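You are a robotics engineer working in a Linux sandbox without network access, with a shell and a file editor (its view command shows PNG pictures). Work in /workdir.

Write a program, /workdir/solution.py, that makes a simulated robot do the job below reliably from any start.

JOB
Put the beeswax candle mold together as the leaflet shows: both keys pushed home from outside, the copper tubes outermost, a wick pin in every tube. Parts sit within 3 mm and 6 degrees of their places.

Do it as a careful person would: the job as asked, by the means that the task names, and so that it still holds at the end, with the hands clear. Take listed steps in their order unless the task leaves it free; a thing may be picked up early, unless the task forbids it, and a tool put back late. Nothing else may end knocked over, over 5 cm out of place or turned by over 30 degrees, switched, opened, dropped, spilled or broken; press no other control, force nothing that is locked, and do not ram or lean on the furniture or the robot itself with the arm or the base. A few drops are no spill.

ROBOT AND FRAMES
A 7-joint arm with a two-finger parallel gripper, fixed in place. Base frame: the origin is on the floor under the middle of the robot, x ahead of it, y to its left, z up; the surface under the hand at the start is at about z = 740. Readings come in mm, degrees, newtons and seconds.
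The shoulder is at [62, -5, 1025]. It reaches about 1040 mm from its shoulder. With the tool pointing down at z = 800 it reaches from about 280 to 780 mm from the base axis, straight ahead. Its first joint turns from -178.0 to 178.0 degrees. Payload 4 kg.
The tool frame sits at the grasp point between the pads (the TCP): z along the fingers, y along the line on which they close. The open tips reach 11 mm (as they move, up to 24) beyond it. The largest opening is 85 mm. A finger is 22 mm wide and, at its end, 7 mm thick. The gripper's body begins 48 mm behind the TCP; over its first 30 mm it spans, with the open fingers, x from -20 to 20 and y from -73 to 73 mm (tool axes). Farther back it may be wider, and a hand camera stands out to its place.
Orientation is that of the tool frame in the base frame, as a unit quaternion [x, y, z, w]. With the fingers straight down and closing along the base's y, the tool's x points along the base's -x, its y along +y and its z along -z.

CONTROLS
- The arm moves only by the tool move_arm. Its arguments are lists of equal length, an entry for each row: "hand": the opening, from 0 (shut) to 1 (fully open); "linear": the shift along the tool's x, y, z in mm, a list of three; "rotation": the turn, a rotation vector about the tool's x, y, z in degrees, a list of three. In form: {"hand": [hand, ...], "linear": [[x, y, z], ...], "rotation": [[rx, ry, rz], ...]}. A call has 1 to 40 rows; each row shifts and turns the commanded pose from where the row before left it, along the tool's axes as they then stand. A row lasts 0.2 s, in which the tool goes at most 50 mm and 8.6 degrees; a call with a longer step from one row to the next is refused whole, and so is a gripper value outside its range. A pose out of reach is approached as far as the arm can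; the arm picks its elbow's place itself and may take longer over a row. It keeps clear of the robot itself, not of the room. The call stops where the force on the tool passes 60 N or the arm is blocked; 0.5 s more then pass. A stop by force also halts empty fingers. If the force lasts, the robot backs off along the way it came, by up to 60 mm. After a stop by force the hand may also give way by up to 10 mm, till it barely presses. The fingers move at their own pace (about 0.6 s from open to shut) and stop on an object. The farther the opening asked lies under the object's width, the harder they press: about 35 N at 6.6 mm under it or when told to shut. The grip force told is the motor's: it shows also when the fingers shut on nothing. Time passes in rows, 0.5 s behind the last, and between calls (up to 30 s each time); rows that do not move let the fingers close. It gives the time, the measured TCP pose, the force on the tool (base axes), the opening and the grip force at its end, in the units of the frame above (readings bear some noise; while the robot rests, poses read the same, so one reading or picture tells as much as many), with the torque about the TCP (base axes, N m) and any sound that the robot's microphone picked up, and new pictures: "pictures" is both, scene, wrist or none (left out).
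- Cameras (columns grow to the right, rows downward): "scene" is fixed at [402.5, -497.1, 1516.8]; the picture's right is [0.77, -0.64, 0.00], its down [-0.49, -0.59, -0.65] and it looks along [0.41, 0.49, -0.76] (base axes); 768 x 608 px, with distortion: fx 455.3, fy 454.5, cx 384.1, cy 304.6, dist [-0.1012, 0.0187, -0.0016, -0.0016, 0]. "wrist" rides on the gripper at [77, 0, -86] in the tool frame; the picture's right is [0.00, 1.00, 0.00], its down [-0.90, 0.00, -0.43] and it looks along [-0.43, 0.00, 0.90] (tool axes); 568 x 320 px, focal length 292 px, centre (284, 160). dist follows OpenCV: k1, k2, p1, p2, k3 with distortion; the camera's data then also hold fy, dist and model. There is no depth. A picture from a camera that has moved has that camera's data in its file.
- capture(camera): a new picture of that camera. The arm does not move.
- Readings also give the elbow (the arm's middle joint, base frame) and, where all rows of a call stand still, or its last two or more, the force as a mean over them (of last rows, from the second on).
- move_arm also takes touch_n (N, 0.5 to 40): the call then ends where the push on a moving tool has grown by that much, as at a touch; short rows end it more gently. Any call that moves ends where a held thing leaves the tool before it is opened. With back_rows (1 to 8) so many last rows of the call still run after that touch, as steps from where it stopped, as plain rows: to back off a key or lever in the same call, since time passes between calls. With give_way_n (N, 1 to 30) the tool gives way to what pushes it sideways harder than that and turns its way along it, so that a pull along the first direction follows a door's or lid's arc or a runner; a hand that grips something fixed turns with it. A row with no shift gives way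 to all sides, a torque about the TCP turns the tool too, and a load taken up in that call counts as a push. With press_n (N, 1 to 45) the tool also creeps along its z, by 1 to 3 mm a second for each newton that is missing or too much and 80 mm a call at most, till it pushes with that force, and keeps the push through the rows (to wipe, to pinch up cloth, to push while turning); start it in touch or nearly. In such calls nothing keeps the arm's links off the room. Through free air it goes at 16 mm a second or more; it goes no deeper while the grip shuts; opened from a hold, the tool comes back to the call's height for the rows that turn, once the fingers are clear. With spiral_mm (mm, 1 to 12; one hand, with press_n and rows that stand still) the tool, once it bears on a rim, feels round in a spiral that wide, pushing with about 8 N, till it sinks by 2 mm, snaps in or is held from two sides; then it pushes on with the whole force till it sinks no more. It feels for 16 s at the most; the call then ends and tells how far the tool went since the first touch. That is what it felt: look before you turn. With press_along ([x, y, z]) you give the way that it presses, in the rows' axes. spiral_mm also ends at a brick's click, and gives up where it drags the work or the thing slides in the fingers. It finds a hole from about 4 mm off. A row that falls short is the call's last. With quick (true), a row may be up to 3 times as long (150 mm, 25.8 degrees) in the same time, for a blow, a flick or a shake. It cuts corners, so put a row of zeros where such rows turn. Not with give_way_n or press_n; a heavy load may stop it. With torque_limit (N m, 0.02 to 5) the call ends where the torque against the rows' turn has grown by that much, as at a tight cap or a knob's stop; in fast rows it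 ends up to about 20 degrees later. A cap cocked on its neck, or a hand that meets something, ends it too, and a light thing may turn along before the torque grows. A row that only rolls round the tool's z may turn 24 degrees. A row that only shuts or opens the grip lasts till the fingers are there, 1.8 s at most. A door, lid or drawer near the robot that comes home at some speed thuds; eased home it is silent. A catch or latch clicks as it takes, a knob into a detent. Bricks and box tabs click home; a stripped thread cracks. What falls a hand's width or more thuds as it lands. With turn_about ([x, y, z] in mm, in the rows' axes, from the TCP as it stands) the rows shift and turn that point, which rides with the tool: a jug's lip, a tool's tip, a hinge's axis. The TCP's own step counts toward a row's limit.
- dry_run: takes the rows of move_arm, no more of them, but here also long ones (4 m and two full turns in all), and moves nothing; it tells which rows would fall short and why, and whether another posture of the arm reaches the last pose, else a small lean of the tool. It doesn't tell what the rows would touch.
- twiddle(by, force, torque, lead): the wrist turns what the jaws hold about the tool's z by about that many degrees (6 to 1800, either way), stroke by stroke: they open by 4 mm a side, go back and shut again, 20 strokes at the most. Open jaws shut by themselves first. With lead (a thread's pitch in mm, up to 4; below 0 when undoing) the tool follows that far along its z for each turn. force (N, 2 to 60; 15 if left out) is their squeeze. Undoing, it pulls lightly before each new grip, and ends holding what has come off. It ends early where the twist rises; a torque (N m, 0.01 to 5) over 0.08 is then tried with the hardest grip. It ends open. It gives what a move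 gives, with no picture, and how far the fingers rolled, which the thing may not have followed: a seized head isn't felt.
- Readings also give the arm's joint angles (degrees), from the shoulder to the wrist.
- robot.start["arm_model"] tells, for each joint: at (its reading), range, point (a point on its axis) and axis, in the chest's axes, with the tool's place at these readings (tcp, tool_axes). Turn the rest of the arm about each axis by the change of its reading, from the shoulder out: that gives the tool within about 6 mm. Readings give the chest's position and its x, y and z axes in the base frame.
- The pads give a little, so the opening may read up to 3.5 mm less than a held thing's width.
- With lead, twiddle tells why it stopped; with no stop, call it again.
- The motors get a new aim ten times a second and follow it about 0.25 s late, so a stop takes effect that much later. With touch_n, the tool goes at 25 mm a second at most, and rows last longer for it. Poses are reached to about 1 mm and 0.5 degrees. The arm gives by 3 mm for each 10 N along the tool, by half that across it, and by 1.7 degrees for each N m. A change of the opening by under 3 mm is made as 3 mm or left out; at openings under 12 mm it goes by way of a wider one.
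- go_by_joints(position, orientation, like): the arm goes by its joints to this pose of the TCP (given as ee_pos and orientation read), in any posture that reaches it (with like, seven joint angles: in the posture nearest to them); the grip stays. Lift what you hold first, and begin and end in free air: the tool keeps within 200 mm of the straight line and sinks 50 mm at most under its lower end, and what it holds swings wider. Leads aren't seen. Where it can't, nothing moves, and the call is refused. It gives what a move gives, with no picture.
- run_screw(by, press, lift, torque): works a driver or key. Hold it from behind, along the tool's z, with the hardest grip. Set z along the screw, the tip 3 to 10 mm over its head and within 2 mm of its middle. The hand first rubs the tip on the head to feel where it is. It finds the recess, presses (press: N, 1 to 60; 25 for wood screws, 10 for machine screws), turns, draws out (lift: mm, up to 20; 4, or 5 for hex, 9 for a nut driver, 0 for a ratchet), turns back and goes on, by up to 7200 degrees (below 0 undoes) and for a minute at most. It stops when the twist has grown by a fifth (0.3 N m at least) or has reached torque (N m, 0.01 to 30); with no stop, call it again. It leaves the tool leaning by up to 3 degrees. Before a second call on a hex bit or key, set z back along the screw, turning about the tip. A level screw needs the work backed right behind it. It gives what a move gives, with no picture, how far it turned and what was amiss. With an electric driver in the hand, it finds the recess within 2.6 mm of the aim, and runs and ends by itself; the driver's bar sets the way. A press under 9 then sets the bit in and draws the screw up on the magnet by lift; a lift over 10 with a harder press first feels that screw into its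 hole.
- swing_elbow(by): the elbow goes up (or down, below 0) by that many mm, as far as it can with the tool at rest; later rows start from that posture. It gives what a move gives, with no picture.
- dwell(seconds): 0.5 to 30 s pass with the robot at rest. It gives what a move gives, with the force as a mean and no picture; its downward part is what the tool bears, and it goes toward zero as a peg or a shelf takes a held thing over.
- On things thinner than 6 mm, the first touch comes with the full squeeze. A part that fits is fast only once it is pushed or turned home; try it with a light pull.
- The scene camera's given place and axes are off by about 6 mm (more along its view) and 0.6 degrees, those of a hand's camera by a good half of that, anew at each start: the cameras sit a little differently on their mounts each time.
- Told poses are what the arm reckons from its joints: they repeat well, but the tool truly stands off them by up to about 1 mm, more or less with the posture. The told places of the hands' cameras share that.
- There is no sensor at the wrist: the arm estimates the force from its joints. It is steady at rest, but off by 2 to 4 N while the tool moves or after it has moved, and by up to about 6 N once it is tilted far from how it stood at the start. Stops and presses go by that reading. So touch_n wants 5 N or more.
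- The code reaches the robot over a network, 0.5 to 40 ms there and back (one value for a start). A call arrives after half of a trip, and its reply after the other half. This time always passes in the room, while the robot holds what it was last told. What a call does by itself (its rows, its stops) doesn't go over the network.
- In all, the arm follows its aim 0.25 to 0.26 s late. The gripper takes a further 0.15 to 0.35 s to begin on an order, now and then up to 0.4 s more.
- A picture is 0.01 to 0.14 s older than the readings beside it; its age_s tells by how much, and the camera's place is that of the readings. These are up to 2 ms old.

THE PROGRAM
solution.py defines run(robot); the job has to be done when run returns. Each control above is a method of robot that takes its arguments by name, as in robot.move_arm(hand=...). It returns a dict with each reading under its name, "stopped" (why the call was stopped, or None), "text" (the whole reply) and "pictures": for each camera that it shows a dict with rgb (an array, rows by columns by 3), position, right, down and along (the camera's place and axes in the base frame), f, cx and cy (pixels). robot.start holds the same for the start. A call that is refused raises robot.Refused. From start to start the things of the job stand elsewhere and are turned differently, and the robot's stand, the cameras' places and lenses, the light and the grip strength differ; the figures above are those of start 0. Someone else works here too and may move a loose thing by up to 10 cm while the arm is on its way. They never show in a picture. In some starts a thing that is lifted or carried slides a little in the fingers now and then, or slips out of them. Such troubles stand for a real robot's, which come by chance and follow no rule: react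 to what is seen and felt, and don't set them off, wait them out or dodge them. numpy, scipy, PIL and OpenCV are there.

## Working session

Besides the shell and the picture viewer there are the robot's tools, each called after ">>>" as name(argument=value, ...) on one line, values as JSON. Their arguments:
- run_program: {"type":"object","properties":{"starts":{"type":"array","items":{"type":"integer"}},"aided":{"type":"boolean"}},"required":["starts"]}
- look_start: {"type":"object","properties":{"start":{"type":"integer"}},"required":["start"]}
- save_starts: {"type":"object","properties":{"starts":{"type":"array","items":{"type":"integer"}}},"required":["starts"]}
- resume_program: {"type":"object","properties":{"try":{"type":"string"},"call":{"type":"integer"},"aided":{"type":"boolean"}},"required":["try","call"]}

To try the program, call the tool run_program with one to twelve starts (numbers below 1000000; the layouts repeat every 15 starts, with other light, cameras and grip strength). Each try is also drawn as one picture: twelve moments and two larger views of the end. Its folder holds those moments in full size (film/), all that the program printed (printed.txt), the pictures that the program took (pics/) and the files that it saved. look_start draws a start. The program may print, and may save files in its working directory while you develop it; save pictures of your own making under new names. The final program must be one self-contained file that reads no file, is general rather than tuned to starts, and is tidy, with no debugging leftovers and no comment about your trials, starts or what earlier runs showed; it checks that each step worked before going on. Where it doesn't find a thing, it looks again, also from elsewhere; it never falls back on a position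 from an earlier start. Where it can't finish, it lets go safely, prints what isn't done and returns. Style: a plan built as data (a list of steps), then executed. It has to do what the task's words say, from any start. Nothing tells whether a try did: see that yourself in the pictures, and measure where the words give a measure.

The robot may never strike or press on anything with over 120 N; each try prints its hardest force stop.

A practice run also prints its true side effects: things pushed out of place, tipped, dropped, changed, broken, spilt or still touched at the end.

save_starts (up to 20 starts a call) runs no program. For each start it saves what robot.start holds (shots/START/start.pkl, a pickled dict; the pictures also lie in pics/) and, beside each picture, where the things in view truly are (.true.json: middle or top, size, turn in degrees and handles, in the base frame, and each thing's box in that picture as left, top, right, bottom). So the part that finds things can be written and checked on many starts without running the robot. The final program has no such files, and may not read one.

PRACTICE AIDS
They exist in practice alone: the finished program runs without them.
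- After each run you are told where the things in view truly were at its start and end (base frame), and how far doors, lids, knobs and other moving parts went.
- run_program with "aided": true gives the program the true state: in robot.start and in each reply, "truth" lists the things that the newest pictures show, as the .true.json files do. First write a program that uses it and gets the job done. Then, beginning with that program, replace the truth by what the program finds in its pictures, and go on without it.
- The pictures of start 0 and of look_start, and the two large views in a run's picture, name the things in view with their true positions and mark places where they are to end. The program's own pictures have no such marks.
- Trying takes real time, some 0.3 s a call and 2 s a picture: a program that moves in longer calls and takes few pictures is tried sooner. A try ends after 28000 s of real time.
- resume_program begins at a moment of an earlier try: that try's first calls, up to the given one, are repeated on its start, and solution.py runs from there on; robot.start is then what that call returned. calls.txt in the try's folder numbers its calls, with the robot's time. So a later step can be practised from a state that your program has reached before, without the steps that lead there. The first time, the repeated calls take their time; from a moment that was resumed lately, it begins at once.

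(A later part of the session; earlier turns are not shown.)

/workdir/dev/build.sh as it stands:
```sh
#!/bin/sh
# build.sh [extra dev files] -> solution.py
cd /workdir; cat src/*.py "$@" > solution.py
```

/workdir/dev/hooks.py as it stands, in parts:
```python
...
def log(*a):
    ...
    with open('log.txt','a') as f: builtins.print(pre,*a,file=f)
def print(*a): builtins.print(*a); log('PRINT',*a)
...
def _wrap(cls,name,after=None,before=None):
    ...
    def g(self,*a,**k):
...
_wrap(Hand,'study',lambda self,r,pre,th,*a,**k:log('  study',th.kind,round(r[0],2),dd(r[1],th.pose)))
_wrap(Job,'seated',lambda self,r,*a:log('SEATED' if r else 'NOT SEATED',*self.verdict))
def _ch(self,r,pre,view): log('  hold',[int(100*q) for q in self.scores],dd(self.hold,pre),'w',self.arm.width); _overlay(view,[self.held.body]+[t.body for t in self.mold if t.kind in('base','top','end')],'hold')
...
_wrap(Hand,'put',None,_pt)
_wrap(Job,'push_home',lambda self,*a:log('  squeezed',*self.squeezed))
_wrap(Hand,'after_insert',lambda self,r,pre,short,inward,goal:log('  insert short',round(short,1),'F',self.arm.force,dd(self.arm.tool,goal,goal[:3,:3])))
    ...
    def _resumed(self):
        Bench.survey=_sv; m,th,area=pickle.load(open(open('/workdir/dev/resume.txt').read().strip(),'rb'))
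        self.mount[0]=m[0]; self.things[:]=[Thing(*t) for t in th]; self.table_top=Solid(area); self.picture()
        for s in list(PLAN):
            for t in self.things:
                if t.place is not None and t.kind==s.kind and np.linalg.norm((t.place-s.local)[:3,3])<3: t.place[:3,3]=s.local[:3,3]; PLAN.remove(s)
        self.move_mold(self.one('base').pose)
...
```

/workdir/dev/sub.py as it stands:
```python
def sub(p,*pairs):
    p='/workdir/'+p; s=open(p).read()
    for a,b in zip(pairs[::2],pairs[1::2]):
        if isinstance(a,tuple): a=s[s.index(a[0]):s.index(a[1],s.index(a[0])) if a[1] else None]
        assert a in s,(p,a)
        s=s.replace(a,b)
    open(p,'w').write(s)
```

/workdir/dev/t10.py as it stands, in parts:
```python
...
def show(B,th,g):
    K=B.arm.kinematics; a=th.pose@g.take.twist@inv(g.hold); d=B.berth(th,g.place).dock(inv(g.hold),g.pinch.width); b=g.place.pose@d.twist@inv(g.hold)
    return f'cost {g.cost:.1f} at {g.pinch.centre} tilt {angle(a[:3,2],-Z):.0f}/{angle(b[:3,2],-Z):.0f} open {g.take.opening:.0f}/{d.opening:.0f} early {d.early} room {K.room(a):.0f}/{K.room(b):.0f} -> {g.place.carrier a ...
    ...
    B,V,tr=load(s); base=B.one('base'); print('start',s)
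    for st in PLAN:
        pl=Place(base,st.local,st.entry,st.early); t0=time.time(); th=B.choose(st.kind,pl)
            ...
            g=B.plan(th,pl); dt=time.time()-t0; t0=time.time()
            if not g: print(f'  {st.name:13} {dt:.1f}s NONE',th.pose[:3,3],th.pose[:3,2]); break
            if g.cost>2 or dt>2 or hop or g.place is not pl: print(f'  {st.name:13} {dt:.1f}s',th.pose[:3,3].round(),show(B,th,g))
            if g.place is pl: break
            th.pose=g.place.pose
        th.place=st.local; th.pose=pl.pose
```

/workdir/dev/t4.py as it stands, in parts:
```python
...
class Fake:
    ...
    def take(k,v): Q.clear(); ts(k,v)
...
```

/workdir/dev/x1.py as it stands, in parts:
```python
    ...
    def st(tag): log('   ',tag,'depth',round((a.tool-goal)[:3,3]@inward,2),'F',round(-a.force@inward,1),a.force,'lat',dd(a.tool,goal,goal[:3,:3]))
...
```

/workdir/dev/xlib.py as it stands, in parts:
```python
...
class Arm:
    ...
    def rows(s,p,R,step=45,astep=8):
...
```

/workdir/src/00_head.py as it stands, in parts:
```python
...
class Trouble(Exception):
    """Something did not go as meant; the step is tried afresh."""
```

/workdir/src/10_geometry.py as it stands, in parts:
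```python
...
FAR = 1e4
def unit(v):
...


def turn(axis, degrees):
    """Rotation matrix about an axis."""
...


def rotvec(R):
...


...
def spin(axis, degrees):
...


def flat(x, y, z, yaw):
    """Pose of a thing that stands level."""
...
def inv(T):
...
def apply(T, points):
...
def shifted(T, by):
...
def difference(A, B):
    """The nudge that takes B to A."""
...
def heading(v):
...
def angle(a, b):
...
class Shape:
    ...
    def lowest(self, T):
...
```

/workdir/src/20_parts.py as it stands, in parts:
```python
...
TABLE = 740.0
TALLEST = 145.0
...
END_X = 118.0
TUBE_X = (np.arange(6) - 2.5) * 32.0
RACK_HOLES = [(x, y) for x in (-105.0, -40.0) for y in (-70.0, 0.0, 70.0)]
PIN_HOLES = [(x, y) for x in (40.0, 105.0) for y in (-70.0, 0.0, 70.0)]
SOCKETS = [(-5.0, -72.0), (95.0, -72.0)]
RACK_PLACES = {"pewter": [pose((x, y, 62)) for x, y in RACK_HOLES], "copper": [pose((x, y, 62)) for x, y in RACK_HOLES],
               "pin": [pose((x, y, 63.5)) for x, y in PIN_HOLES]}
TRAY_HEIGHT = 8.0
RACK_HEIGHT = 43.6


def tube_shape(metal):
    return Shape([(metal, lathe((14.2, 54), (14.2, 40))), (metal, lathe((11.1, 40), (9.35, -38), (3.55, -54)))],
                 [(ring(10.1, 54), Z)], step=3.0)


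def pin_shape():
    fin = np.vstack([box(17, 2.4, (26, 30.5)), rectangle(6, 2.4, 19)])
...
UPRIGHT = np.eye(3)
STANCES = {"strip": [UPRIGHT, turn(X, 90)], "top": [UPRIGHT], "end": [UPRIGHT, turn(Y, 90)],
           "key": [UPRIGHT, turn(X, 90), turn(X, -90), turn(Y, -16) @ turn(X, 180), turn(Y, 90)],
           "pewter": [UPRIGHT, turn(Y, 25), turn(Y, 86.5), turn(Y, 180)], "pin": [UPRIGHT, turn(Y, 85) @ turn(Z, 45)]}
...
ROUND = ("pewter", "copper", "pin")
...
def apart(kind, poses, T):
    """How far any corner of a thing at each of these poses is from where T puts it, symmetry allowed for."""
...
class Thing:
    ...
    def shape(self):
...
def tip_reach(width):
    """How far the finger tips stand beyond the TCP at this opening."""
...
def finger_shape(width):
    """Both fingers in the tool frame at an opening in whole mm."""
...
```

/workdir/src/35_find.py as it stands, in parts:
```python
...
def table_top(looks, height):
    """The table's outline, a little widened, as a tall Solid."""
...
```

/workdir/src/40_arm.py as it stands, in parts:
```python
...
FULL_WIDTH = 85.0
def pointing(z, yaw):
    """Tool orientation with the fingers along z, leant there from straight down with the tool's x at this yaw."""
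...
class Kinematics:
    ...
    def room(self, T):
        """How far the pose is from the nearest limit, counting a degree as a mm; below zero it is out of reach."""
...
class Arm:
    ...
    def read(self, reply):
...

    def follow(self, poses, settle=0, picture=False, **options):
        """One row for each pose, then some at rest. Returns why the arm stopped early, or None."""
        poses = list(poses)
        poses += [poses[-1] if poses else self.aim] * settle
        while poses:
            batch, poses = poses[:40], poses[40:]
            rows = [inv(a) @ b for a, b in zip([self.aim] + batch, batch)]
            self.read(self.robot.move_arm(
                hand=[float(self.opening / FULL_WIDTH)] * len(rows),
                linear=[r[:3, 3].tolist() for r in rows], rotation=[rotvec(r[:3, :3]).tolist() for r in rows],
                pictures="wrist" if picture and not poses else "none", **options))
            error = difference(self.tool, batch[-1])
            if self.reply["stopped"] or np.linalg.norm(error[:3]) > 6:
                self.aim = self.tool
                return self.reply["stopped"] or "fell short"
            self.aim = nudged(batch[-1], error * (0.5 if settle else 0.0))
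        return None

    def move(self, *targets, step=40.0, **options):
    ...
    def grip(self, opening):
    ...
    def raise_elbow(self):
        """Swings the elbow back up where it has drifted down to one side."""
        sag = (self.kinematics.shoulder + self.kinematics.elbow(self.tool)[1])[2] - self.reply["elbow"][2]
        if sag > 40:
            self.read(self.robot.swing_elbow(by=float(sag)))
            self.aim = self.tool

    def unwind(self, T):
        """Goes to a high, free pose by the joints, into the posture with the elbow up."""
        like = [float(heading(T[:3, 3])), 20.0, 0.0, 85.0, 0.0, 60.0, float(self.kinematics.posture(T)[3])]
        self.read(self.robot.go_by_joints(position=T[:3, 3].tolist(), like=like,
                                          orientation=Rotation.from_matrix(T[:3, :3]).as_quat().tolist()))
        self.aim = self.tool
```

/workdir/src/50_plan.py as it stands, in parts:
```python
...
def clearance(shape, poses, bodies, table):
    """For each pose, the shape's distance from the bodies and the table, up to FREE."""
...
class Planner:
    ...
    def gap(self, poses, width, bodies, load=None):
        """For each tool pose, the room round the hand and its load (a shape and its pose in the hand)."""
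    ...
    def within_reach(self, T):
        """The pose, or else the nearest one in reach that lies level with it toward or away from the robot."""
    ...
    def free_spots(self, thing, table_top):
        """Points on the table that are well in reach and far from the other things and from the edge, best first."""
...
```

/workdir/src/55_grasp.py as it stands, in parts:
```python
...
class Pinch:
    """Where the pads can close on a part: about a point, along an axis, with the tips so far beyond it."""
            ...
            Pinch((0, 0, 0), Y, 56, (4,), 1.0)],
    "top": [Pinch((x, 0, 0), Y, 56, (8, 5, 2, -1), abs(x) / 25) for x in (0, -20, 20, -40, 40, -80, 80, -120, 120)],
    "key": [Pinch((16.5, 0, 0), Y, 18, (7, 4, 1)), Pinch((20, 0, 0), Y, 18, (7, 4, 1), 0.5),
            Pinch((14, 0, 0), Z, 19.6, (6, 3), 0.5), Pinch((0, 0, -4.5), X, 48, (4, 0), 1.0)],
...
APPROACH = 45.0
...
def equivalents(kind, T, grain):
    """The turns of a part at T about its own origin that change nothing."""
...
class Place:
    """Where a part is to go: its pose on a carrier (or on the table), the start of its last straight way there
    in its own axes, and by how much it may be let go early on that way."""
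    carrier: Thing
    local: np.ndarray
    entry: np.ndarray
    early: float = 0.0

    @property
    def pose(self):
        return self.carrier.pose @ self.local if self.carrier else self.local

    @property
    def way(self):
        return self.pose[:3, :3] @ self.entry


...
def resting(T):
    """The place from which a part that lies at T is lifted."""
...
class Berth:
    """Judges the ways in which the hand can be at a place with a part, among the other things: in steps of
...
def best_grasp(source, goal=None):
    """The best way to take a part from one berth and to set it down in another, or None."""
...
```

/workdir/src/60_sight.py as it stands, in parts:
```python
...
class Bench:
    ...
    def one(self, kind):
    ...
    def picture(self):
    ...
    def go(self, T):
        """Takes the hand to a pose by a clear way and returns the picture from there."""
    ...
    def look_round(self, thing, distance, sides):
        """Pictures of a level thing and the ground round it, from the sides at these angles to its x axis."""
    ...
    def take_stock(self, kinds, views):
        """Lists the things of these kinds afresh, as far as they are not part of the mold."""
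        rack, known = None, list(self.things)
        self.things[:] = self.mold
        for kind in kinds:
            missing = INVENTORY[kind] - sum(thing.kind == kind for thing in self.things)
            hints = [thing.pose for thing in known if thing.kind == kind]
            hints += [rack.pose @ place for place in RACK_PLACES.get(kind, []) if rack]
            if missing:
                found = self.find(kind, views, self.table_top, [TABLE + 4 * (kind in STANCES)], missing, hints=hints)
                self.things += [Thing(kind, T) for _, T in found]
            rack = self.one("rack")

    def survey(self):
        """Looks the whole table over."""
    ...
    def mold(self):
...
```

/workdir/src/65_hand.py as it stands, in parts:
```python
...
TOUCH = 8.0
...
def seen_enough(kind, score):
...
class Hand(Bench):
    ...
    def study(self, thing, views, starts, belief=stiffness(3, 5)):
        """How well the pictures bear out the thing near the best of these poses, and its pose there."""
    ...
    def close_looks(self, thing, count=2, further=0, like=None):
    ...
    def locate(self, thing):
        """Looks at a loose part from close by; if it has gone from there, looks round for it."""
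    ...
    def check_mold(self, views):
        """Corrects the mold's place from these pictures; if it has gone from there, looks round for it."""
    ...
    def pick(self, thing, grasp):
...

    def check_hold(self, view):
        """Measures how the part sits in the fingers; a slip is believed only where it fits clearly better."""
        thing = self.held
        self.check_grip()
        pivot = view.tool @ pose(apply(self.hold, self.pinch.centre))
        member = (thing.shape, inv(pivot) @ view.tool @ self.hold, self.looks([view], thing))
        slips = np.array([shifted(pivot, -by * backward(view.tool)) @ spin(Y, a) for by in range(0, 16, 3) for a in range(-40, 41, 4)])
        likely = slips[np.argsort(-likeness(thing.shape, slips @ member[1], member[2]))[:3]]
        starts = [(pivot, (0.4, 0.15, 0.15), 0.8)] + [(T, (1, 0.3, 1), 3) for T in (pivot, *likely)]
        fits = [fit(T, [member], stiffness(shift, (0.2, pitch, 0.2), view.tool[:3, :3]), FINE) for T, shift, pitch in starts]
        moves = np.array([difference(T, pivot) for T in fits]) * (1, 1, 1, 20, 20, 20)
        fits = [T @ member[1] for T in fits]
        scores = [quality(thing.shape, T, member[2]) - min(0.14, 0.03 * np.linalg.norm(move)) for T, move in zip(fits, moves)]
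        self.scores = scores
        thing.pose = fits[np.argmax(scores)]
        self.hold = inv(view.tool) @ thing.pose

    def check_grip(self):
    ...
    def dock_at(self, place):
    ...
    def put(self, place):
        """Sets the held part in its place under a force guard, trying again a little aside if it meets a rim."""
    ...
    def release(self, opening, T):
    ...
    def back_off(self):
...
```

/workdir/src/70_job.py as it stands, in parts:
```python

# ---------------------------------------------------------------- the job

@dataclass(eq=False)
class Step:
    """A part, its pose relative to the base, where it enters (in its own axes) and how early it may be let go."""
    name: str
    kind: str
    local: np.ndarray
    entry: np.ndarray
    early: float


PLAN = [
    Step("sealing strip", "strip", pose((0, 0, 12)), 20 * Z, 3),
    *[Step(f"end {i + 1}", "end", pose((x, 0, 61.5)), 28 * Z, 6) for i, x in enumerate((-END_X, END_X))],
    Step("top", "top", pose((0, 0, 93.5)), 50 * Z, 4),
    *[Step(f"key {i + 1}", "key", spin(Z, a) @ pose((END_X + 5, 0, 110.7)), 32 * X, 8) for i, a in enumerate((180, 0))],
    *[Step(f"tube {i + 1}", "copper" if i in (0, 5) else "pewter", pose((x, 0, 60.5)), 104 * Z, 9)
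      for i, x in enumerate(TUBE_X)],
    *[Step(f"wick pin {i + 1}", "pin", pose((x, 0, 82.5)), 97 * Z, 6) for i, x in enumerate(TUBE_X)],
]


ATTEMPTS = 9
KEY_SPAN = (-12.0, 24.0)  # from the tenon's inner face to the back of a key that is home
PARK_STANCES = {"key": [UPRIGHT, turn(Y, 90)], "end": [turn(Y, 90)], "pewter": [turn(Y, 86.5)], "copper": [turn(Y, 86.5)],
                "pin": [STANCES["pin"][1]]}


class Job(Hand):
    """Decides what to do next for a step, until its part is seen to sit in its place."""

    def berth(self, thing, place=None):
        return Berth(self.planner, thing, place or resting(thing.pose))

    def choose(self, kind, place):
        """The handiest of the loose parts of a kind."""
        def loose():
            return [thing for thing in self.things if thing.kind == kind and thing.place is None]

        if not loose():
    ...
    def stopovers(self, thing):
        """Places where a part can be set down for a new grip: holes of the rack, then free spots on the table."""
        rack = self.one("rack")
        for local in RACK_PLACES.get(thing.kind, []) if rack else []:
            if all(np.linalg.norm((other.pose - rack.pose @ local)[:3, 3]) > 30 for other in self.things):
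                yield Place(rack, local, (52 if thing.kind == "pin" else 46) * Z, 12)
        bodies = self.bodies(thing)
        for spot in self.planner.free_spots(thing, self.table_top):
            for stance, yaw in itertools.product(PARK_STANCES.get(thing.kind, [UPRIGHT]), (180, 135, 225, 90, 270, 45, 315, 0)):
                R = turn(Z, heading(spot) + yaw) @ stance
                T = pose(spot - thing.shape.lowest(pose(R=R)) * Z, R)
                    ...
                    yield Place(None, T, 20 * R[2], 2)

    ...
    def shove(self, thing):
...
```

View /workdir/v/a.png

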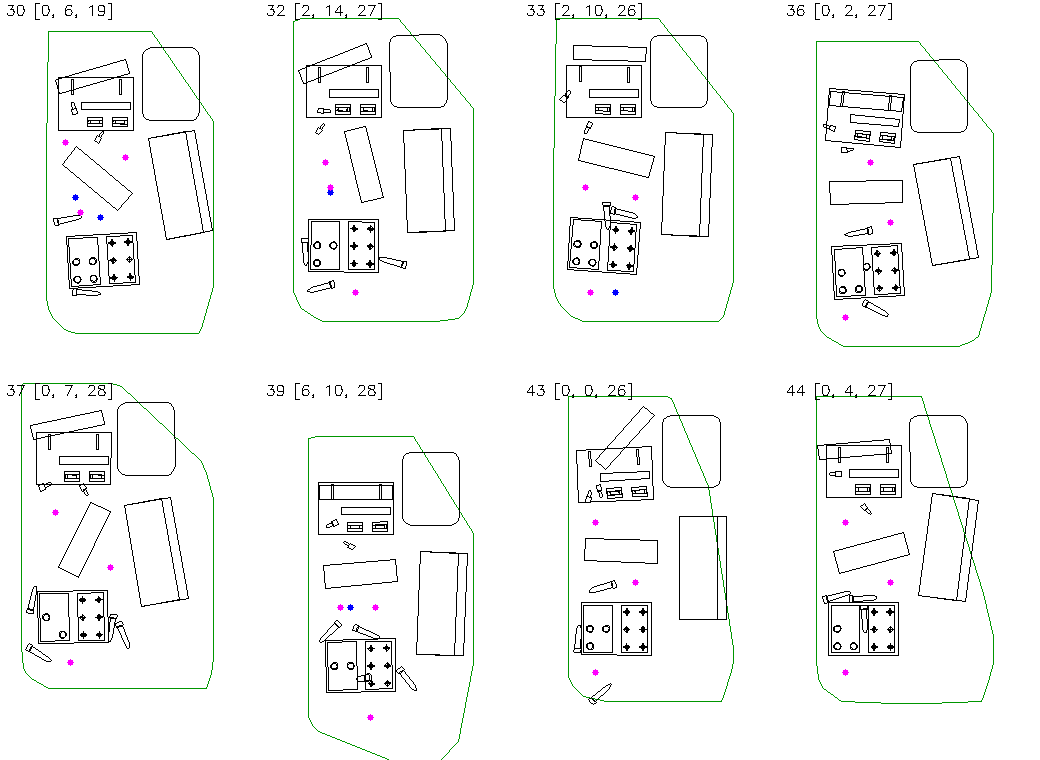

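```bash
cd /workdir; python - <<'E'
exec(open('dev/sub.py').read())
sub('src/20_parts.py',('RACK_HOLES = ','def tube_shape'),'''RACK_HOLES = [(x, y) for x in (-105.0, -40.0) for y in (-70.0, 0.0, 70.0)]
SOCKETS = [(-5.0, -72.0), (95.0, -72.0)]
TRAY_HEIGHT = 8.0
RACK_HEIGHT = 43.6

# Where parts can wait: on which carrier, at which poses on it, and from what height they are lowered there.
TUBE_HOMES = ("rack", [pose((x, y, 62)) for x, y in RACK_HOLES], 46)
HOMES = {"pewter": TUBE_HOMES, "copper": TUBE_HOMES,
         "pin": ("rack", [pose((x, y, 63.2)) for x in (40, 105) for y in (-70, 0, 70)], 60),
         "end": ("tray", [flat(x, y, 75.5, 90) for x, y in SOCKETS], 28),
         "strip": ("tray", [pose((x, y, 18)) for x, y in ((0, 15), (40, -8))], 20),
         "top": ("tray", [pose((0, -5, 15)), pose((0, 67, 23.5))], 24)}


''')
sub('src/60_sight.py','''        rack, known = None, list(self.things)
''','''        known = list(self.things)
''','''            hints = [thing.pose for thing in known if thing.kind == kind]
            hints += [rack.pose @ place for place in RACK_PLACES.get(kind, []) if rack]
''','''            hints = [thing.pose for thing in known if thing.kind == kind] + [home.pose for home in self.homes(kind)]
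''','''            rack = self.one("rack")
''','','''    @property
    def load(self):''','''    def homes(self, kind):
        """The places that the rack or the tray has for parts of a kind."""
        carrier, poses, height = HOMES.get(kind, (None, [], 0))
        return [Place(self.one(carrier), local, height * Z, height / 4) for local in poses if self.one(carrier)]

    @property
    def load(self):''')
sub('src/40_arm.py','''    def follow(self, poses''','''    def call(self, control, **arguments):
        try:
            self.read(getattr(self.robot, control)(**arguments))
        except self.robot.Refused as refusal:
            raise Trouble(f"{control} was refused: {refusal}") from refusal

    def follow(self, poses''','''            self.read(self.robot.move_arm(
                hand=[float(self.opening / FULL_WIDTH)] * len(rows),
                linear=[r[:3, 3].tolist() for r in rows], rotation=[rotvec(r[:3, :3]).tolist() for r in rows],
                pictures="wrist" if picture and not poses else "none", **options))
''','''            self.call("move_arm", hand=[float(self.opening / FULL_WIDTH)] * len(rows),
                      linear=[r[:3, 3].tolist() for r in rows], rotation=[rotvec(r[:3, :3]).tolist() for r in rows],
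                      pictures="wrist" if picture and not poses else "none", **options)
''','self.read(self.robot.swing_elbow(by=float(sag)))','self.call("swing_elbow", by=float(sag))',
'''        self.read(self.robot.go_by_joints(position=T[:3, 3].tolist(), like=like,
                                          orientation=Rotation.from_matrix(T[:3, :3]).as_quat().tolist()))
''','''        self.call("go_by_joints", position=T[:3, 3].tolist(), like=like,
                  orientation=Rotation.from_matrix(T[:3, :3]).as_quat().tolist())
''')
sub('src/55_grasp.py','-80, 80, -120, 120)],','''-80, 80, -120, 120)]
    + [Pinch((x, 0, 0), turn(X, a) @ Y, 57.7, (5, 3), 3 + abs(x) / 25) for x in (0, -40, 40, -80, 80) for a in (-14, 14)],''')
open('src/55_grasp.py','a').write('''

def pusher(planner, thing, way, distance):
    """A tool pose with the shut fingers just behind a part, from which they can push it that far, or None."""
    middle, others = thing.pose[:3, 3], planner.bodies(thing)
    behind = middle + way * (((apply(thing.pose, thing.shape.corners) - middle) @ way).min() - 22)
    for lean, bearing, yaw in itertools.product((0, 8, 20, 35), range(0, 360, 45), range(0, 360, 90)):
        R = pointing(turn(Z, heading(way) + bearing) @ turn(Y, lean) @ -Z, heading(way) + yaw)
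        tool = pose(behind - tip_reach(0) * R[:, 2], R)
        tool = shifted(tool, (max(TABLE, thing.shape.lowest(thing.pose)) + 2.5 - finger_shape(0).lowest(tool)) * Z)
        path = np.array([shifted(tool, by * way + rise * Z) for by in np.linspace(0, distance + 10, 8) for rise in (0, APPROACH)])
        if (planner.kinematics.room(path).min() > 0 and planner.gap(path[:2], 0, [thing.body]).min() > 1.2
                and planner.gap(path, 0, others).min() > 1.2):
            return tool
    return None


def best_push(planner, thing, table_top):
    """The shortest push that brings a part to where it can be grasped: the tool's pose and the shift, or None."""
    T = thing.pose @ equivalents(thing.kind, thing.pose, 15)[0]
    ways = [unit(sign * axis * (1, 1, 0)) for axis in T[:3, :3].T for sign in (1, -1) if abs(axis[2]) < 0.5]
    inside = max(table_top.distance(T[:3, 3]) + 10, -60)
    for distance, way in itertools.product((40, 70, 100, 140), ways):
        path = [shifted(T, by * way + 2 * Z) for by in range(10, distance + 1, 5)]
        if clearance(thing.shape, path, planner.bodies(thing), -FAR).min() > -2 and table_top.distance(path[-1][:3, 3]) < inside:
            tool = pusher(planner, thing, way, distance)
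            if tool is not None and best_grasp(Berth(planner, thing, resting(shifted(T, distance * way)), least=2)):
                return tool, distance * way
    return None
''')
sub('src/65_hand.py','''    def check_hold(self, view):''','''    def shove(self, thing, tool, shift):
        """Pushes a part along with the shut fingers."""
        way, slack = unit(shift), clearance(finger_shape(0), tool, [thing.body], -FAR)[0]
        self.arm.grip(0)
        self.go(shifted(tool, APPROACH * Z))
        self.arm.move(tool, shifted(tool, shift + slack * way), step=5, settle=1, touch_n=TOUCH)
        thing.pose = shifted(thing.pose, way * max(0, (self.arm.tool - tool)[:3, 3] @ way - slack))
        self.arm.move(shifted(self.arm.aim, -4 * way), shifted(self.arm.aim, -4 * way + APPROACH * Z), step=12, picture=True)
        self.picture()

    def check_hold(self, view):''')
open('src/70_job.py','w').write('''

# ---------------------------------------------------------------- the job

@dataclass(eq=False)
class Step:
    """The leaflet's stage, a part, its pose relative to the base, where it enters (in its own axes) and how early
    it may be let go. The order within a stage is free."""
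    stage: int
    name: str
    kind: str
    local: np.ndarray
    entry: np.ndarray
    early: float


PLAN = [
    Step(2, "sealing strip", "strip", pose((0, 0, 12)), 20 * Z, 3),
    *[Step(3, f"end {i + 1}", "end", pose((x, 0, 61.5)), 28 * Z, 6) for i, x in enumerate((-END_X, END_X))],
    Step(4, "top", "top", pose((0, 0, 93.5)), 50 * Z, 4),
    *[Step(5, f"key {i + 1}", "key", spin(Z, a) @ pose((END_X + 5, 0, 110.7)), 32 * X, 8) for i, a in enumerate((180, 0))],
    *[Step(6, f"tube {i + 1}", "copper" if i in (0, 5) else "pewter", pose((x, 0, 60.5)), 104 * Z, 9)
      for i, x in enumerate(TUBE_X)],
    *[Step(7, f"wick pin {i + 1}", "pin", pose((x, 0, 82.5)), 97 * Z, 6) for i, x in enumerate(TUBE_X)],
]

ATTEMPTS = 10
KEY_SPAN = (-12.0, 24.0)  # from the tenon's inner face to the back of a key that is home
PARK_STANCES = {"key": [UPRIGHT, turn(Y, 90)], "end": [turn(Y, 90)], "pewter": [turn(Y, 86.5)], "copper": [turn(Y, 86.5)],
                "pin": [STANCES["pin"][1]]}


class Job(Hand):
    """Decides what to do next for a step, until its part is seen to sit in its place."""

    def __init__(self, robot):
        super().__init__(robot)
        self.done = {}

    def place_of(self, step):
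        return Place(self.one("base"), step.local, step.entry, step.early)

    def berth(self, thing, place=None, grain=15):
        return Berth(self.planner, thing, place or resting(thing.pose), grain)

    def choose(self, kind, place):
        """The handiest of the loose parts of a kind."""
        def loose():
            return [thing for thing in self.things if thing.kind == kind and thing.place is None]

        if not loose():
            self.survey()
        if not loose():
            raise Trouble(f"no {kind} is in sight")
        things = sorted(loose(), key=lambda thing: (angle(thing.pose[:3, 2], Z) // 10, np.linalg.norm(thing.pose[:2, 3])))
        near = (thing for thing in things if apart(kind, thing.pose, place.pose) < 25)
        direct = (thing for thing in things if best_grasp(self.berth(thing), self.berth(thing, place)))
        return next(itertools.chain(near, direct, (thing for thing in things if best_grasp(self.berth(thing))), things))

    def stopovers(self, thing):
        """Places where a part can be set down for a new grip: its homes, then free spots on the table."""
        bodies = self.bodies(thing)
        for home in self.homes(thing.kind):
            if clearance(thing.shape, home.pose, self.bodies(thing, home.carrier), -FAR)[0] > 3:
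                yield home
        for spot in self.planner.free_spots(thing, self.table_top):
            for stance, yaw in itertools.product(PARK_STANCES.get(thing.kind, [UPRIGHT]), (180, 135, 225, 90, 270, 45, 315, 0)):
                R = turn(Z, heading(spot) + yaw) @ stance
                T = pose(spot - thing.shape.lowest(pose(R=R)) * Z, R)
                if clearance(thing.shape, T, bodies, -FAR)[0] > 10 and self.table_top.distance(apply(T, thing.shape.corners)).max() < -15:
                    yield Place(None, T, 20 * R[2], 2)

    def plan(self, thing, place):
        """A grasp that takes the part to its place, or else to a stopover from which it gets there, or None."""
        fallback = None
        for grain in (15, 5):
            source, goal = self.berth(thing, None, grain), self.berth(thing, place, grain)
            if not best_grasp(source):
                continue
            direct = best_grasp(source, goal)
            if direct:
                return direct
            for stopover in self.stopovers(thing):
                first = best_grasp(source, self.berth(thing, stopover, grain))
                if first and best_grasp(self.berth(thing, resting(stopover.pose)), self.berth(thing, place)):
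                    return first
                fallback = fallback or first
        return fallback

    def set_aside(self):
        """Puts the held part down wherever that is safe."""
        stopover = next((place for place in self.stopovers(self.held) if self.dock_at(place)), None)
        try:
            if stopover:
                return self.put(stopover)
        except Trouble:
            self.check_grip()
        spot = self.planner.free_spots(self.held, self.table_top)[0]
        T = self.arm.aim @ self.hold
        above = shifted(self.arm.aim, (spot - T[:3, 3]) * (1, 1, 0) + max(0, TABLE + TALLEST - self.held.shape.lowest(T)) * Z)
        self.go(self.planner.within_reach(above))
        drop = TABLE - 5 - self.held.shape.lowest(self.arm.aim @ self.hold)
        self.arm.move(shifted(self.arm.aim, drop * Z), step=6, touch_n=TOUCH)
        self.held.astray = True
        self.release(self.arm.width + 14, self.arm.tool @ self.hold)

    def in_slot(self, thing, place):
        """Whether the part is a key whose shank has entered its tenon."""
        return thing.kind == "key" and thing.shape.distance(apply(inv(thing.pose) @ place.pose, (0, 0, -4.5))) < 0

    def push_home(self, key, place):
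        """Drives a key in with one finger behind its head and the other behind the tenon."""
        span, out = np.ptp(KEY_SPAN), max(0, (inv(place.pose) @ key.pose)[0, 3])
        middle = (np.mean(KEY_SPAN) + out / 2, 0, 3.5 + tip_reach(span))
        tool = max((place.pose @ pose(middle, pointing(-Z, yaw)) for yaw in (90, -90)), key=self.arm.kinematics.room)
        self.arm.grip(span + out + 20)
        self.go(shifted(tool, 30 * Z))
        if self.arm.move(tool, step=6, settle=1, touch_n=TOUCH):
            raise Trouble("the fingers met something on their way to the key")
        self.arm.grip(span - 10)
        if abs(self.arm.width - span) > 2:
            raise Trouble("the key did not go home")
        key.pose = place.pose
        self.arm.grip(span + 20)
        self.back_off()

    def sits(self, thing, place, views):
        """Whether the pictures show a part in its place; it then belongs to the mold."""
        goal = min((place.pose @ twist for twist in equivalents(thing.kind, place.pose, 15)),
                   key=lambda T: angle(T[:3, 0], thing.pose[:3, 0]))
        score, thing.pose = self.study(thing, views, [shifted(goal, unit(place.way) * by) for by in (0, 5, 11)])
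        error = difference(thing.pose, goal)
        tilt = angle(thing.pose[:3, 2], goal[:3, 2]) if thing.kind in ROUND else np.degrees(np.linalg.norm(error[3:]))
        self.verdict = score, error[:3].round(1), round(tilt, 1), round(np.degrees(error[5]), 1)
        thing.place = None
        if seen_enough(thing.kind, score) and np.linalg.norm(error[:3]) < 2.4 and tilt < 5:
            thing.place, thing.pose = inv(place.carrier.pose) @ goal, goal
        return thing.place is not None

    def seated(self, thing, place):
        """Looks at a part that is about at its place, having pushed it home if it is a key."""
        if self.in_slot(thing, place):
            self.push_home(thing, place)
        if apart(thing.kind, thing.pose, place.pose) > 5:
            return False
        views = self.close_looks(thing)
        self.check_mold(views)
        return self.sits(thing, place, views)

    def advance(self, thing, place):
        """Takes a part to its place, or else to where it is easier to take. False if there is no way to."""
        grasp = self.plan(thing, place)
        if not grasp:
            push = best_push(self.planner, thing, self.table_top)
            if push:
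                self.shove(thing, *push)
            return bool(push)
        self.pick(thing, grasp)
        self.deliver(place, grasp.place)
        return True

    def deliver(self, *places):
        place = next((place for place in places if self.dock_at(place)), None)
        if place:
            self.put(place)
        else:
            self.set_aside()

    def assemble(self, step):
        place, thing, troubles = self.place_of(step), None, 0
        for _ in range(ATTEMPTS):
            try:
                if self.held and troubles % 2:
                    self.deliver(place)
                elif self.held:
                    self.set_aside()
                else:
                    if troubles == 4:
                        troubles += 1
                        self.survey()
                    thing = thing if thing in self.things else self.choose(step.kind, place)
                    self.locate(thing)
                    if not self.in_slot(thing, place) and not self.advance(thing, place):
                        print(f"{step.name}: the {step.kind} cannot be grasped where it is")
                        break
                if self.seated(thing, place):
                    self.done[step] = thing
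                    break
            except Trouble as trouble:
                print(f"{step.name}: {trouble}")
                troubles += 1
                self.recover()
        if self.held:
            self.set_aside()

    def recover(self):
        try:
            self.check_grip()
        except Trouble as trouble:
            print(trouble)
        if not self.held:
            self.arm.grip(max(self.arm.opening, self.arm.width + 10))
        self.back_off()

    def inspect(self):
        """Looks the finished mold over, and reopens the steps whose parts are not seen in place even from close by."""
        views = self.look_round(self.one("top"), 260, (0, 90, 180, 270))
        self.check_mold(views)
        for step, thing in list(self.done.items()):
            place = self.place_of(step)
            if step.stage > 4 and not (self.sits(thing, place, views) or self.sits(thing, place, self.close_looks(thing))):
                del self.done[step]

    def work(self):
        for _, stage in itertools.groupby(PLAN, lambda step: step.stage):
            stage = list(stage)
            for step in 2 * stage:
                if step not in self.done:
                    self.assemble(step)
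            if any(step not in self.done for step in stage):
                return False
        self.inspect()
        return len(self.done) < len(PLAN)

    def withdraw(self):
        """Lets go of whatever is held and lifts the hand clear."""
        if self.held:
            self.set_aside()
        self.arm.move(self.planner.within_reach(shifted(self.arm.aim, max(0, 1060 - self.arm.aim[2, 3]) * Z)))


def run(robot):
    job = Job(robot)
    for _ in range(3):
        try:
            if not job.one("base"):
                job.survey()
            if not job.work():
                break
        except Trouble as trouble:
            print(trouble)
    try:
        job.withdraw()
    except Trouble as trouble:
        print(trouble)
    left = [step.name for step in PLAN if step not in job.done]
    print("Not done: " + ", ".join(left) if left else "The mold is assembled.")
''')
s=open('dev/hooks.py').read()
s=s.replace("_wrap(Job,'seated',lambda self,r,*a:log('SEATED' if r else 'NOT SEATED',*self.verdict))","_wrap(Job,'sits',lambda self,r,pre,th,*a:log('SEATED' if r else 'NOT SEATED',th.kind,round(self.verdict[0],2),*self.verdict[1:]))")
s=s.replace("_wrap(Job,'push_home',lambda self,*a:log('  squeezed',*self.squeezed))","_wrap(Job,'push_home',lambda self,*a:log('  squeezed'))\n_wrap(Hand,'shove',None,lambda self,th,tool,shift:log('SHOVE',th.kind,th.pose[:3,3],shift,tool[:3,2]))\n_wrap(Job,'set_aside',None,lambda self:log('SET ASIDE'))")
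s=s.replace("t.place[:3,3]=s.local[:3,3]; PLAN.remove(s)","t.place[:3,3]=s.local[:3,3]; self.done[s]=t").replace("np.linalg.norm((t.place-s.local)[:3,3])<3","np.linalg.norm((t.place-s.local)[:3,3])<4")
open('dev/hooks.py','w').write(s)
sub('dev/t10.py',"if not g: print(f'  {st.name:13} {dt:.1f}s NONE',th.pose[:3,3],th.pose[:3,2]); break","""if not g:
                p=best_push(B.planner,th,B.table_top); print(f'  {st.name:13} {dt:.1f}s NONE',th.pose[:3,3],th.pose[:3,2],'push',p and (p[0][:3,2],p[0][:3,0],p[1]),round(time.time()-t0))
                if not p: break
                th.pose=shifted(th.pose,p[1]); continue""","d=B.berth(th,g.place)","d=B.berth(th,g.place,5)","    for st in PLAN:","    for st in sorted(PLAN,key=lambda st:(st.stage,s==44 and st.name=='tube 5')):")
E
(python dev/t10.py 32 44 > /tmp/a.txt 2>&1 &  python dev/t10.py 37 39 43 > /tmp/b.txt 2>&1; wait); cat /tmp/a.txt /tmp/b.txt
```

```text
start 32
  tube 4        5.6s [ 731. -198.  752.] cost 2.7 at (0, 0, 47) tilt 18/21 open 48/48 early 0 room 28/7 -> None
  tube 4        1.3s [480. 100. 752.] cost 9.5 at (0, 0, 47) tilt 19/75 open 48/48 early 9 room 6/27 -> base
  tube 5        26.5s NONE [ 381.34 -159.44  751.32] [-0.05  1.    0.06] push (array([ 0.01, -0.14, -0.99]), array([ 1.  ,  0.05, -0.  ]), array([  3.21, -69.93,  -0.  ])) 8
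  tube 5        14.0s [ 385. -229.  751.] cost 1.9 at (0, 0, -26) tilt 4/4 open 39/39 early 0 room 19/24 -> None
  tube 5        0.6s [480. 100. 752.] cost 6.3 at (0, 0, 47) tilt 41/45 open 48/48 early 4.5 room 7/47 -> base
  tube 6        8.2s [ 444. -300.  751.] cost 5.9 at (0, 0, 47) tilt 27/60 open 40/48 early 0 room 23/34 -> rack
  tube 6        0.3s [ 429. -202.  802.] cost 0.4 at (0, 0, 47) tilt 0/0 open 48/48 early 0 room 32/44 -> base
start 44
  tube 4        1.1s [428. -15. 751.] cost 9.7 at (0, 0, 47) tilt 19/75 open 48/48 early 4.5 room 6/32 -> base
  tube 6        6.5s [531. -24. 751.] cost 11.0 at (0, 0, 0) tilt 19/75 open 27/40 early 0 room 7/15 -> rack
  tube 6        0.2s [ 430. -216.  802.] cost 0.3 at (0, 0, 47) tilt 0/0 open 48/48 early 0 room 32/36 -> base
  tube 5        36.3s NONE [ 537.53 -106.65  759.17] [-0.06  1.    0.06] push None 7
start 37
  top           0.9s [469. 671. 757.] cost 6.8 at (0, 0, 0) tilt 31/33 open 78/78 early 0 room 15/33 -> base
  key 2         0.4s [382. 424. 756.] cost 3.2 at (16.5, 0, 0) tilt 21/15 open 38/38 early 4.0 room 30/35 -> base
  tube 3        1.4s [331. -30. 751.] cost 7.1 at (0, 0, 47) tilt 27/60 open 48/48 early 4.5 room 8/32 -> base
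  tube 4        4.7s [ 647. -142.  751.] cost 7.3 at (0, 0, 47) tilt 30/60 open 48/48 early 4.5 room 23/29 -> base
  tube 5        7.5s [ 694. -171.  752.] cost 7.7 at (0, 0, 47) tilt 30/60 open 48/48 early 4.5 room 47/31 -> base
  tube 6        3.2s [ 357. -246.  750.] cost 8.6 at (0, 0, 47) tilt 19/75 open 48/48 early 0 room 5/28 -> rack
  tube 6        0.1s [ 387. -170.  802.] cost 0.4 at (0, 0, 47) tilt 0/0 open 48/48 early 0 room 23/46 -> base
start 39
  tube 3        3.4s [ 613. -344.  799.] cost 3.3 at (0, 0, 47) tilt 21/15 open 48/48 early 4.5 room 18/29 -> base
  tube 4        2.8s [ 479. -159.  753.] cost 6.3 at (0, 0, 47) tilt 42/45 open 48/48 early 9 room 22/15 -> base
  tube 5        30.7s [ 790. -349.  751.] cost 5.5 at (0, 0, -26) tilt 33/31 open 39/39 early 0 room 21/14 -> None
  tube 5        1.3s [520. -60. 752.] cost 6.4 at (0, 0, 47) tilt 41/45 open 48/48 early 4.5 room 1/10 -> base
  tube 6        2.3s [ 627. -160.  752.] cost 6.9 at (0, 0, 47) tilt 41/45 open 48/48 early 4.5 room 10/8 -> base
start 43
  sealing strip 0.7s [620. 464. 758.] cost 3.3 at (-32, 0, 4) tilt 15/15 open 37/50 early 3 room 41/16 -> base
  top           0.6s [619. 618. 752.] cost 3.3 at (0, 0, 0) tilt 28/30 open 76/76 early 0 room 23/2 -> base
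  tube 4        2.7s [ 525. -403.  749.] cost 6.2 at (0, 0, 47) tilt 44/45 open 48/48 early 4.5 room 35/31 -> base
  tube 5        5.6s [ 434. -185.  751.] cost 12.6 at (0, 0, 47) tilt 32/75 open 35/48 early 0 room 14/31 -> rack
  tube 5        0.1s [ 480. -215.  802.] cost 0.3 at (0, 0, 47) tilt 0/0 open 48/48 early 0 room 36/41 -> base
  tube 6        8.3s [530.  20. 751.] cost 6.0 at (0, 0, 47) tilt 26/60 open 48/48 early 0 room 1/33 -> rack
  tube 6        0.1s [ 480. -215.  802.] cost 0.3 at (0, 0, 47) tilt 0/0 open 48/48 early 0 room 36/36 -> base
```

```bash
cd /workdir; cat > dev/t14.py <<'E'
__name__='x'; exec(open('/workdir/dev/t5.py').read())
B,V,tr=load(44); th=min([t for t in B.things if t.kind=='pewter'],key=lambda t:np.linalg.norm(t.pose[:2,3]-(537,-106)))
B.things[:]=[t for t in B.things if t is th or t.kind not in('pewter','copper')]; P=B.planner
way=unit(th.pose[:3,2]*(1,1,0)); middle=th.pose[:3,3]; others=P.bodies(th); rack=B.one('rack'); print(apply(inv(rack.pose),middle),rack.pose[:3,:3].T@way,rack.pose[:3,3])
behind = middle + way * (((apply(th.pose, th.shape.corners) - middle) @ way).min() - 22); rows=[]
for lean,bearing,yaw,side,h in itertools.product((0,6,10,14,20,35),range(0,360,45),(0,90,180,270),(0,-3,3),(2.5,6)):
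    R = pointing(turn(Z, heading(way) + bearing) @ turn(Y, lean) @ -Z, heading(way) + yaw)
    tool = pose(behind - tip_reach(0) * R[:, 2]+side*np.cross(Z,way), R); tool = shifted(tool, (th.shape.lowest(th.pose) + h - finger_shape(0).lowest(tool)) * Z)
    path = np.array([shifted(tool, by * way + rise * Z) for by in np.linspace(0, 50, 3) for rise in (0, APPROACH)])
    if P.kinematics.room(path).min()>0: rows.append((round(float(P.gap(path,0,others).min()),1),lean,bearing,yaw,side,h,path))
rows.sort(key=lambda r:-r[0])
for r in rows[:8]: print(r[:6],sorted([(round(float(P.gap(r[6],0,[t.body]).min()),1),t.kind) for t in B.things if t is not th])[:2])
for d in (40,70,100): print(d,clearance(th.shape,[shifted(th.pose,by*way+2*Z) for by in range(10,d+1,5)],others,-FAR).min(), bool(best_grasp(Berth(P,th,resting(shifted(th.pose,d*way)),least=2))))
E
python dev/t14.py
```

```text
[ 2.68 38.98 19.15] [-0.06  1.    0.  ] [ 534.79 -145.64  740.03]
(1.6, 10, 90, 90, 0, 6) [(1.6, 'rack'), (4.5, 'pin')]
(1.6, 10, 90, 270, 0, 6) [(1.6, 'rack'), (4.5, 'pin')]
(1.3, 14, 45, 270, 0, 6) [(1.3, 'rack'), (3.1, 'pin')]
(1.3, 20, 135, 90, 0, 6) [(1.3, 'rack'), (6.4, 'pin')]
(1.3, 20, 135, 270, 0, 6) [(1.3, 'rack'), (6.4, 'pin')]
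(1.2, 14, 90, 90, 0, 6) [(1.2, 'rack'), (11.4, 'pin')]
(1.1, 14, 90, 270, 0, 6) [(1.1, 'rack'), (11.4, 'pin')]
(1.0, 10, 45, 270, 3, 6) [(1.0, 'pin'), (1.3, 'rack')]
40 0.3768949 True
70 0.3768949 True
100 0.3768949 True
```

```bash
cd /workdir; python - <<'E'
exec(open('dev/sub.py').read())
sub('src/55_grasp.py',('    for lean, bearing, yaw in itertools.product((0, 8','def best_push'),'''    directions = [-Z] + [turn(Z, heading(way) + a) @ turn(Y, lean) @ -Z for lean in (10, 20, 35) for a in range(0, 360, 45)]
    best, floor = (-np.inf, None), max(TABLE, thing.shape.lowest(thing.pose))
    for z, yaw, height in itertools.product(directions, range(0, 360, 90), (3, 6, 9)):
        tool = pose(behind - tip_reach(0) * z, pointing(z, heading(way) + yaw))
        tool = shifted(tool, (floor + height - finger_shape(0).lowest(tool)) * Z)
        path = np.array([shifted(tool, by * way + rise * Z) for by in np.linspace(0, distance + 10, 8) for rise in (0, APPROACH)])
        cost = height / 6 + angle(z, -Z) / 30
        if 5 - cost > best[0] and planner.kinematics.room(path).min() > 0 and planner.gap([tool], 0, planner.bodies())[0] > 1:
            gap = planner.gap(path, 0, others).min()
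            if gap > 1 and min(gap, 5) - cost > best[0]:
                best = min(gap, 5) - cost, tool
    return best[1]


''','''            tool = pusher(planner, thing, way, distance)
            if tool is not None and best_grasp(Berth(planner, thing, resting(shifted(T, distance * way)), least=2)):
                return tool, distance * way
''','''            graspable = best_grasp(Berth(planner, thing, resting(shifted(T, distance * way)), least=2))
            tool = pusher(planner, thing, way, distance) if graspable else None
            if tool is not None:
                return tool, distance * way
''')
E
(python dev/t10.py 32 > /tmp/a.txt 2>&1 &  python dev/t10.py 44 > /tmp/b.txt 2>&1; wait); cat /tmp/a.txt /tmp/b.txt | grep -A2 NONE; rm dev/resume.txt; sh dev/build.sh dev/hooks.py
```

```text
  tube 5        28.4s NONE [ 381.34 -159.44  751.32] [-0.05  1.    0.06] push (array([ 0.12,  0.13, -0.98]), array([ 0.05, -0.99, -0.12]), array([  3.21, -69.93,  -0.  ])) 9
  tube 5        15.0s [ 385. -229.  751.] cost 1.9 at (0, 0, -26) tilt 4/4 open 39/39 early 0 room 19/24 -> None
  tube 5        0.6s [480. 100. 752.] cost 6.3 at (0, 0, 47) tilt 41/45 open 48/48 early 4.5 room 7/47 -> base
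--
  tube 5        39.4s NONE [ 537.53 -106.65  759.17] [-0.06  1.    0.06] push (array([ 0.17,  0.01, -0.98]), array([-0.98, -0.06, -0.17]), array([-2.25, 39.94,  0.  ])) 1
  tube 5        3.2s [535. -67. 759.] cost 5.4 at (0, 0, 47) tilt 27/60 open 48/48 early 0 room 33/33 -> rack
  tube 5        0.2s [ 430. -216.  802.] cost 0.3 at (0, 0, 47) tilt 0/0 open 48/48 early 0 room 32/39 -> base
```

>>> run_program(starts=[47,59])

```text
start 47: the program ran to its end; ended at 3366 s after 1078 calls; force stops 0; side effects: mold pin0 on the floor; picture: runs/016_start47/film.png
truly, at the start (base frame, mm): mold base middle [614.0, 192.0, 752.0], turned -76.0 degrees; sealing strip middle [575.0, 477.0, 758.0], turned 0.0 degrees; mold end middle [530.0, 413.0, 816.0], turned -90.0 degrees; locking key middle [442.0, 335.0, 750.0], turned -126.0 degrees; mold end middle [630.0, 413.0, 816.0], turned -90.0 degrees; locking key middle [456.0, 407.0, 758.0], turned 175.0 degrees; mold top middle [500.0, 595.0, 759.0], turned 21.0 degrees; copper tube middle [429.0, -131.0, 802.0], turned -90.0 degrees; wick pin middle [576.0, -64.0, 803.0], turned -90.0 degrees; pewter tube middle [381.0, -159.0, 751.0], turned -177.0 degrees; wick pin middle [575.0, -134.0, 803.0], turned -90.0 degrees; pewter tube middle [428.0, -201.0, 802.0], turned -90.0 degrees; wick pin middle [575.0, -204.0, 803.0], turned -90.0 degrees; pewter tube middle [494.0, -132.0, 802.0], turned -90.0 degrees; wick pin middle [641.0, -64.0, 803.0], turned -90.0 degrees; pewter tube middle [731.0, -198.0, 751.0], turned 75.0 degrees
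truly, at the end (base frame, mm): mold base middle [615.0, 192.0, 752.0], turned -76.0 degrees; mold end middle [587.0, 307.0, 814.0], turned -76.0 degrees; locking key middle [585.0, 315.0, 863.0], turned 104.0 degrees; mold end middle [643.0, 78.0, 814.0], turned -77.0 degrees; mold top middle [615.0, 193.0, 846.0], turned 103.0 degrees; copper tube middle [596.0, 270.0, 813.0], turned -3.0 degrees; wick pin middle [209.0, 144.0, 35.0], turned 51.0 degrees; pewter tube middle [626.0, 146.0, 813.0], turned 65.0 degrees; wick pin middle [596.0, 270.0, 834.0], turned 13.0 degrees; pewter tube middle [602.0, 240.0, 813.0], turned 14.0 degrees; wick pin middle [602.0, 240.0, 834.0], turned 114.0 degrees; pewter tube middle [611.0, 209.0, 813.0], turned 1.0 degrees; wick pin middle [610.0, 210.0, 835.0], turned 106.0 degrees; pewter tube middle [618.0, 178.0, 813.0], turned 121.0 degrees; wick pin middle [626.0, 146.0, 834.0], turned -164.0 degrees; copper tube middle [634.0, 115.0, 813.0], turned 112.0 degrees
tube 5: the arm stopped on its way: stopped in row 15: the held thing left the tool; the commanded pose is now the measured one
the pewter slipped out of the fingers
tube 5: the arm stopped on its way: stopped in row 6: the held thing left the tool; the commanded pose is now the measured one
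the pewter slipped out of the fingers
wick pin 1: the pin does not go in
wick pin 1: the pin does not go in
wick pin 1: the pin is not where it was
wick pin 3: the pin does not go in
wick pin 3: the pin does not go in
wick pin 4: the pin slipped out of the fingers
wick pin 4: the pin does not go in
wick pin 4: the pin is not where it was
wick pin 5: the fingers did not close on the pin
wick pin 6: no pin is in sight
wick pin 6: no pin is in sight
wick pin 6: no pin is in sight
wick pin 6: no pin is in sight
wick pin 6: no pin is in sight
wick pin 6: no pin is in sight
wick pin 6: no pin is in sight
wick pin 6: no pin is in sight
wick pin 6: no pin is in sight
wick pin 6: no pin is in sight
wick pin 6: no pin is in sight
wick pin 6: no pin is in sight
wick pin 6: no pin is in sight
wick pin 6: no pin is in sight
wick pin 6: no pin is in sight
wick pin 6: no pin is in sight
wick pin 6: no pin is in sight
wick pin 6: no pin is in sight
wick pin 6: no pin is in sight
wick pin 6: no pin is in sight
Not done: wick pin 6

start 59: the program ran to its end; ended at 1679 s after 567 calls; force stops 0; side effects: mold pin4 on the floor; picture: runs/016_start59/film.png
truly, at the start (base frame, mm): mold base middle [568.0, 159.0, 752.0], turned -165.0 degrees; sealing strip middle [575.0, 477.0, 758.0], turned 0.0 degrees; mold end middle [530.0, 413.0, 816.0], turned -90.0 degrees; locking key middle [421.0, 475.0, 758.0], turned 0.0 degrees; mold end middle [630.0, 413.0, 816.0], turned -90.0 degrees; locking key middle [546.0, 332.0, 750.0], turned 133.0 degrees; mold top middle [498.0, 572.0, 764.0], turned 5.0 degrees; copper tube middle [430.0, -145.0, 802.0], turned -90.0 degrees; wick pin middle [576.0, -77.0, 803.0], turned -90.0 degrees; pewter tube middle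 [428.0, -15.0, 751.0], turned -74.0 degrees; wick pin middle [576.0, -147.0, 803.0], turned -90.0 degrees; pewter tube middle [430.0, -215.0, 802.0], turned -90.0 degrees; wick pin middle [576.0, -217.0, 803.0], turned -90.0 degrees; pewter tube middle [538.0, -106.0, 759.0], turned 6.0 degrees; wick pin middle [640.0, -77.0, 803.0], turned -90.0 degrees; pewter tube middle [495.0, -215.0, 802.0], turned -90.0 degrees
truly, at the end (base frame, mm): mold base middle [568.0, 159.0, 752.0], turned -165.0 degrees; sealing strip middle [568.0, 160.0, 764.0], turned 15.0 degrees; mold end middle [681.0, 190.0, 814.0], turned 15.0 degrees; locking key middle [688.0, 192.0, 863.0], turned 15.0 degrees; mold end middle [453.0, 129.0, 814.0], turned 15.0 degrees; locking key middle [447.0, 128.0, 863.0], turned -165.0 degrees; mold top middle [567.0, 160.0, 846.0], turned -165.0 degrees; copper tube middle [646.0, 181.0, 813.0], turned -50.0 degrees; wick pin middle [646.0, 181.0, 834.0], turned -75.0 degrees; pewter tube middle [553.0, 155.0, 813.0], turned 170.0 degrees; wick pin middle [615.0, 172.0, 834.0], turned -75.0 degrees; pewter tube middle [615.0, 172.0, 813.0], turned -50.0 degrees; wick pin middle [609.0, 236.0, 755.0], turned 84.0 degrees; pewter tube middle [522.0, 148.0, 813.0], turned 27.0 degrees; wick pin middle [559.0, 151.0, 845.0], turned 69.0 degrees; pewter tube middle [584.0, 163.0, 813.0], turned -53.0 degrees
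tube 5: no place to look from
tube 5: no place to look from
tube 5: no place to look from
tube 5: no place to look from
tube 5: the pewter cannot be grasped where it is
wick pin 3: the pin does not go in
wick pin 3: the pin does not go in
wick pin 3: the pin cannot be grasped where it is
wick pin 5: the pin does not go in
wick pin 5: the pin does not go in
wick pin 5: the pin slipped out of the fingers
wick pin 5: the pin does not go in
wick pin 6: the pin cannot be grasped where it is
wick pin 3: the pin cannot be grasped where it is
wick pin 6: the pin cannot be grasped where it is
Not done: wick pin 3, wick pin 6
```

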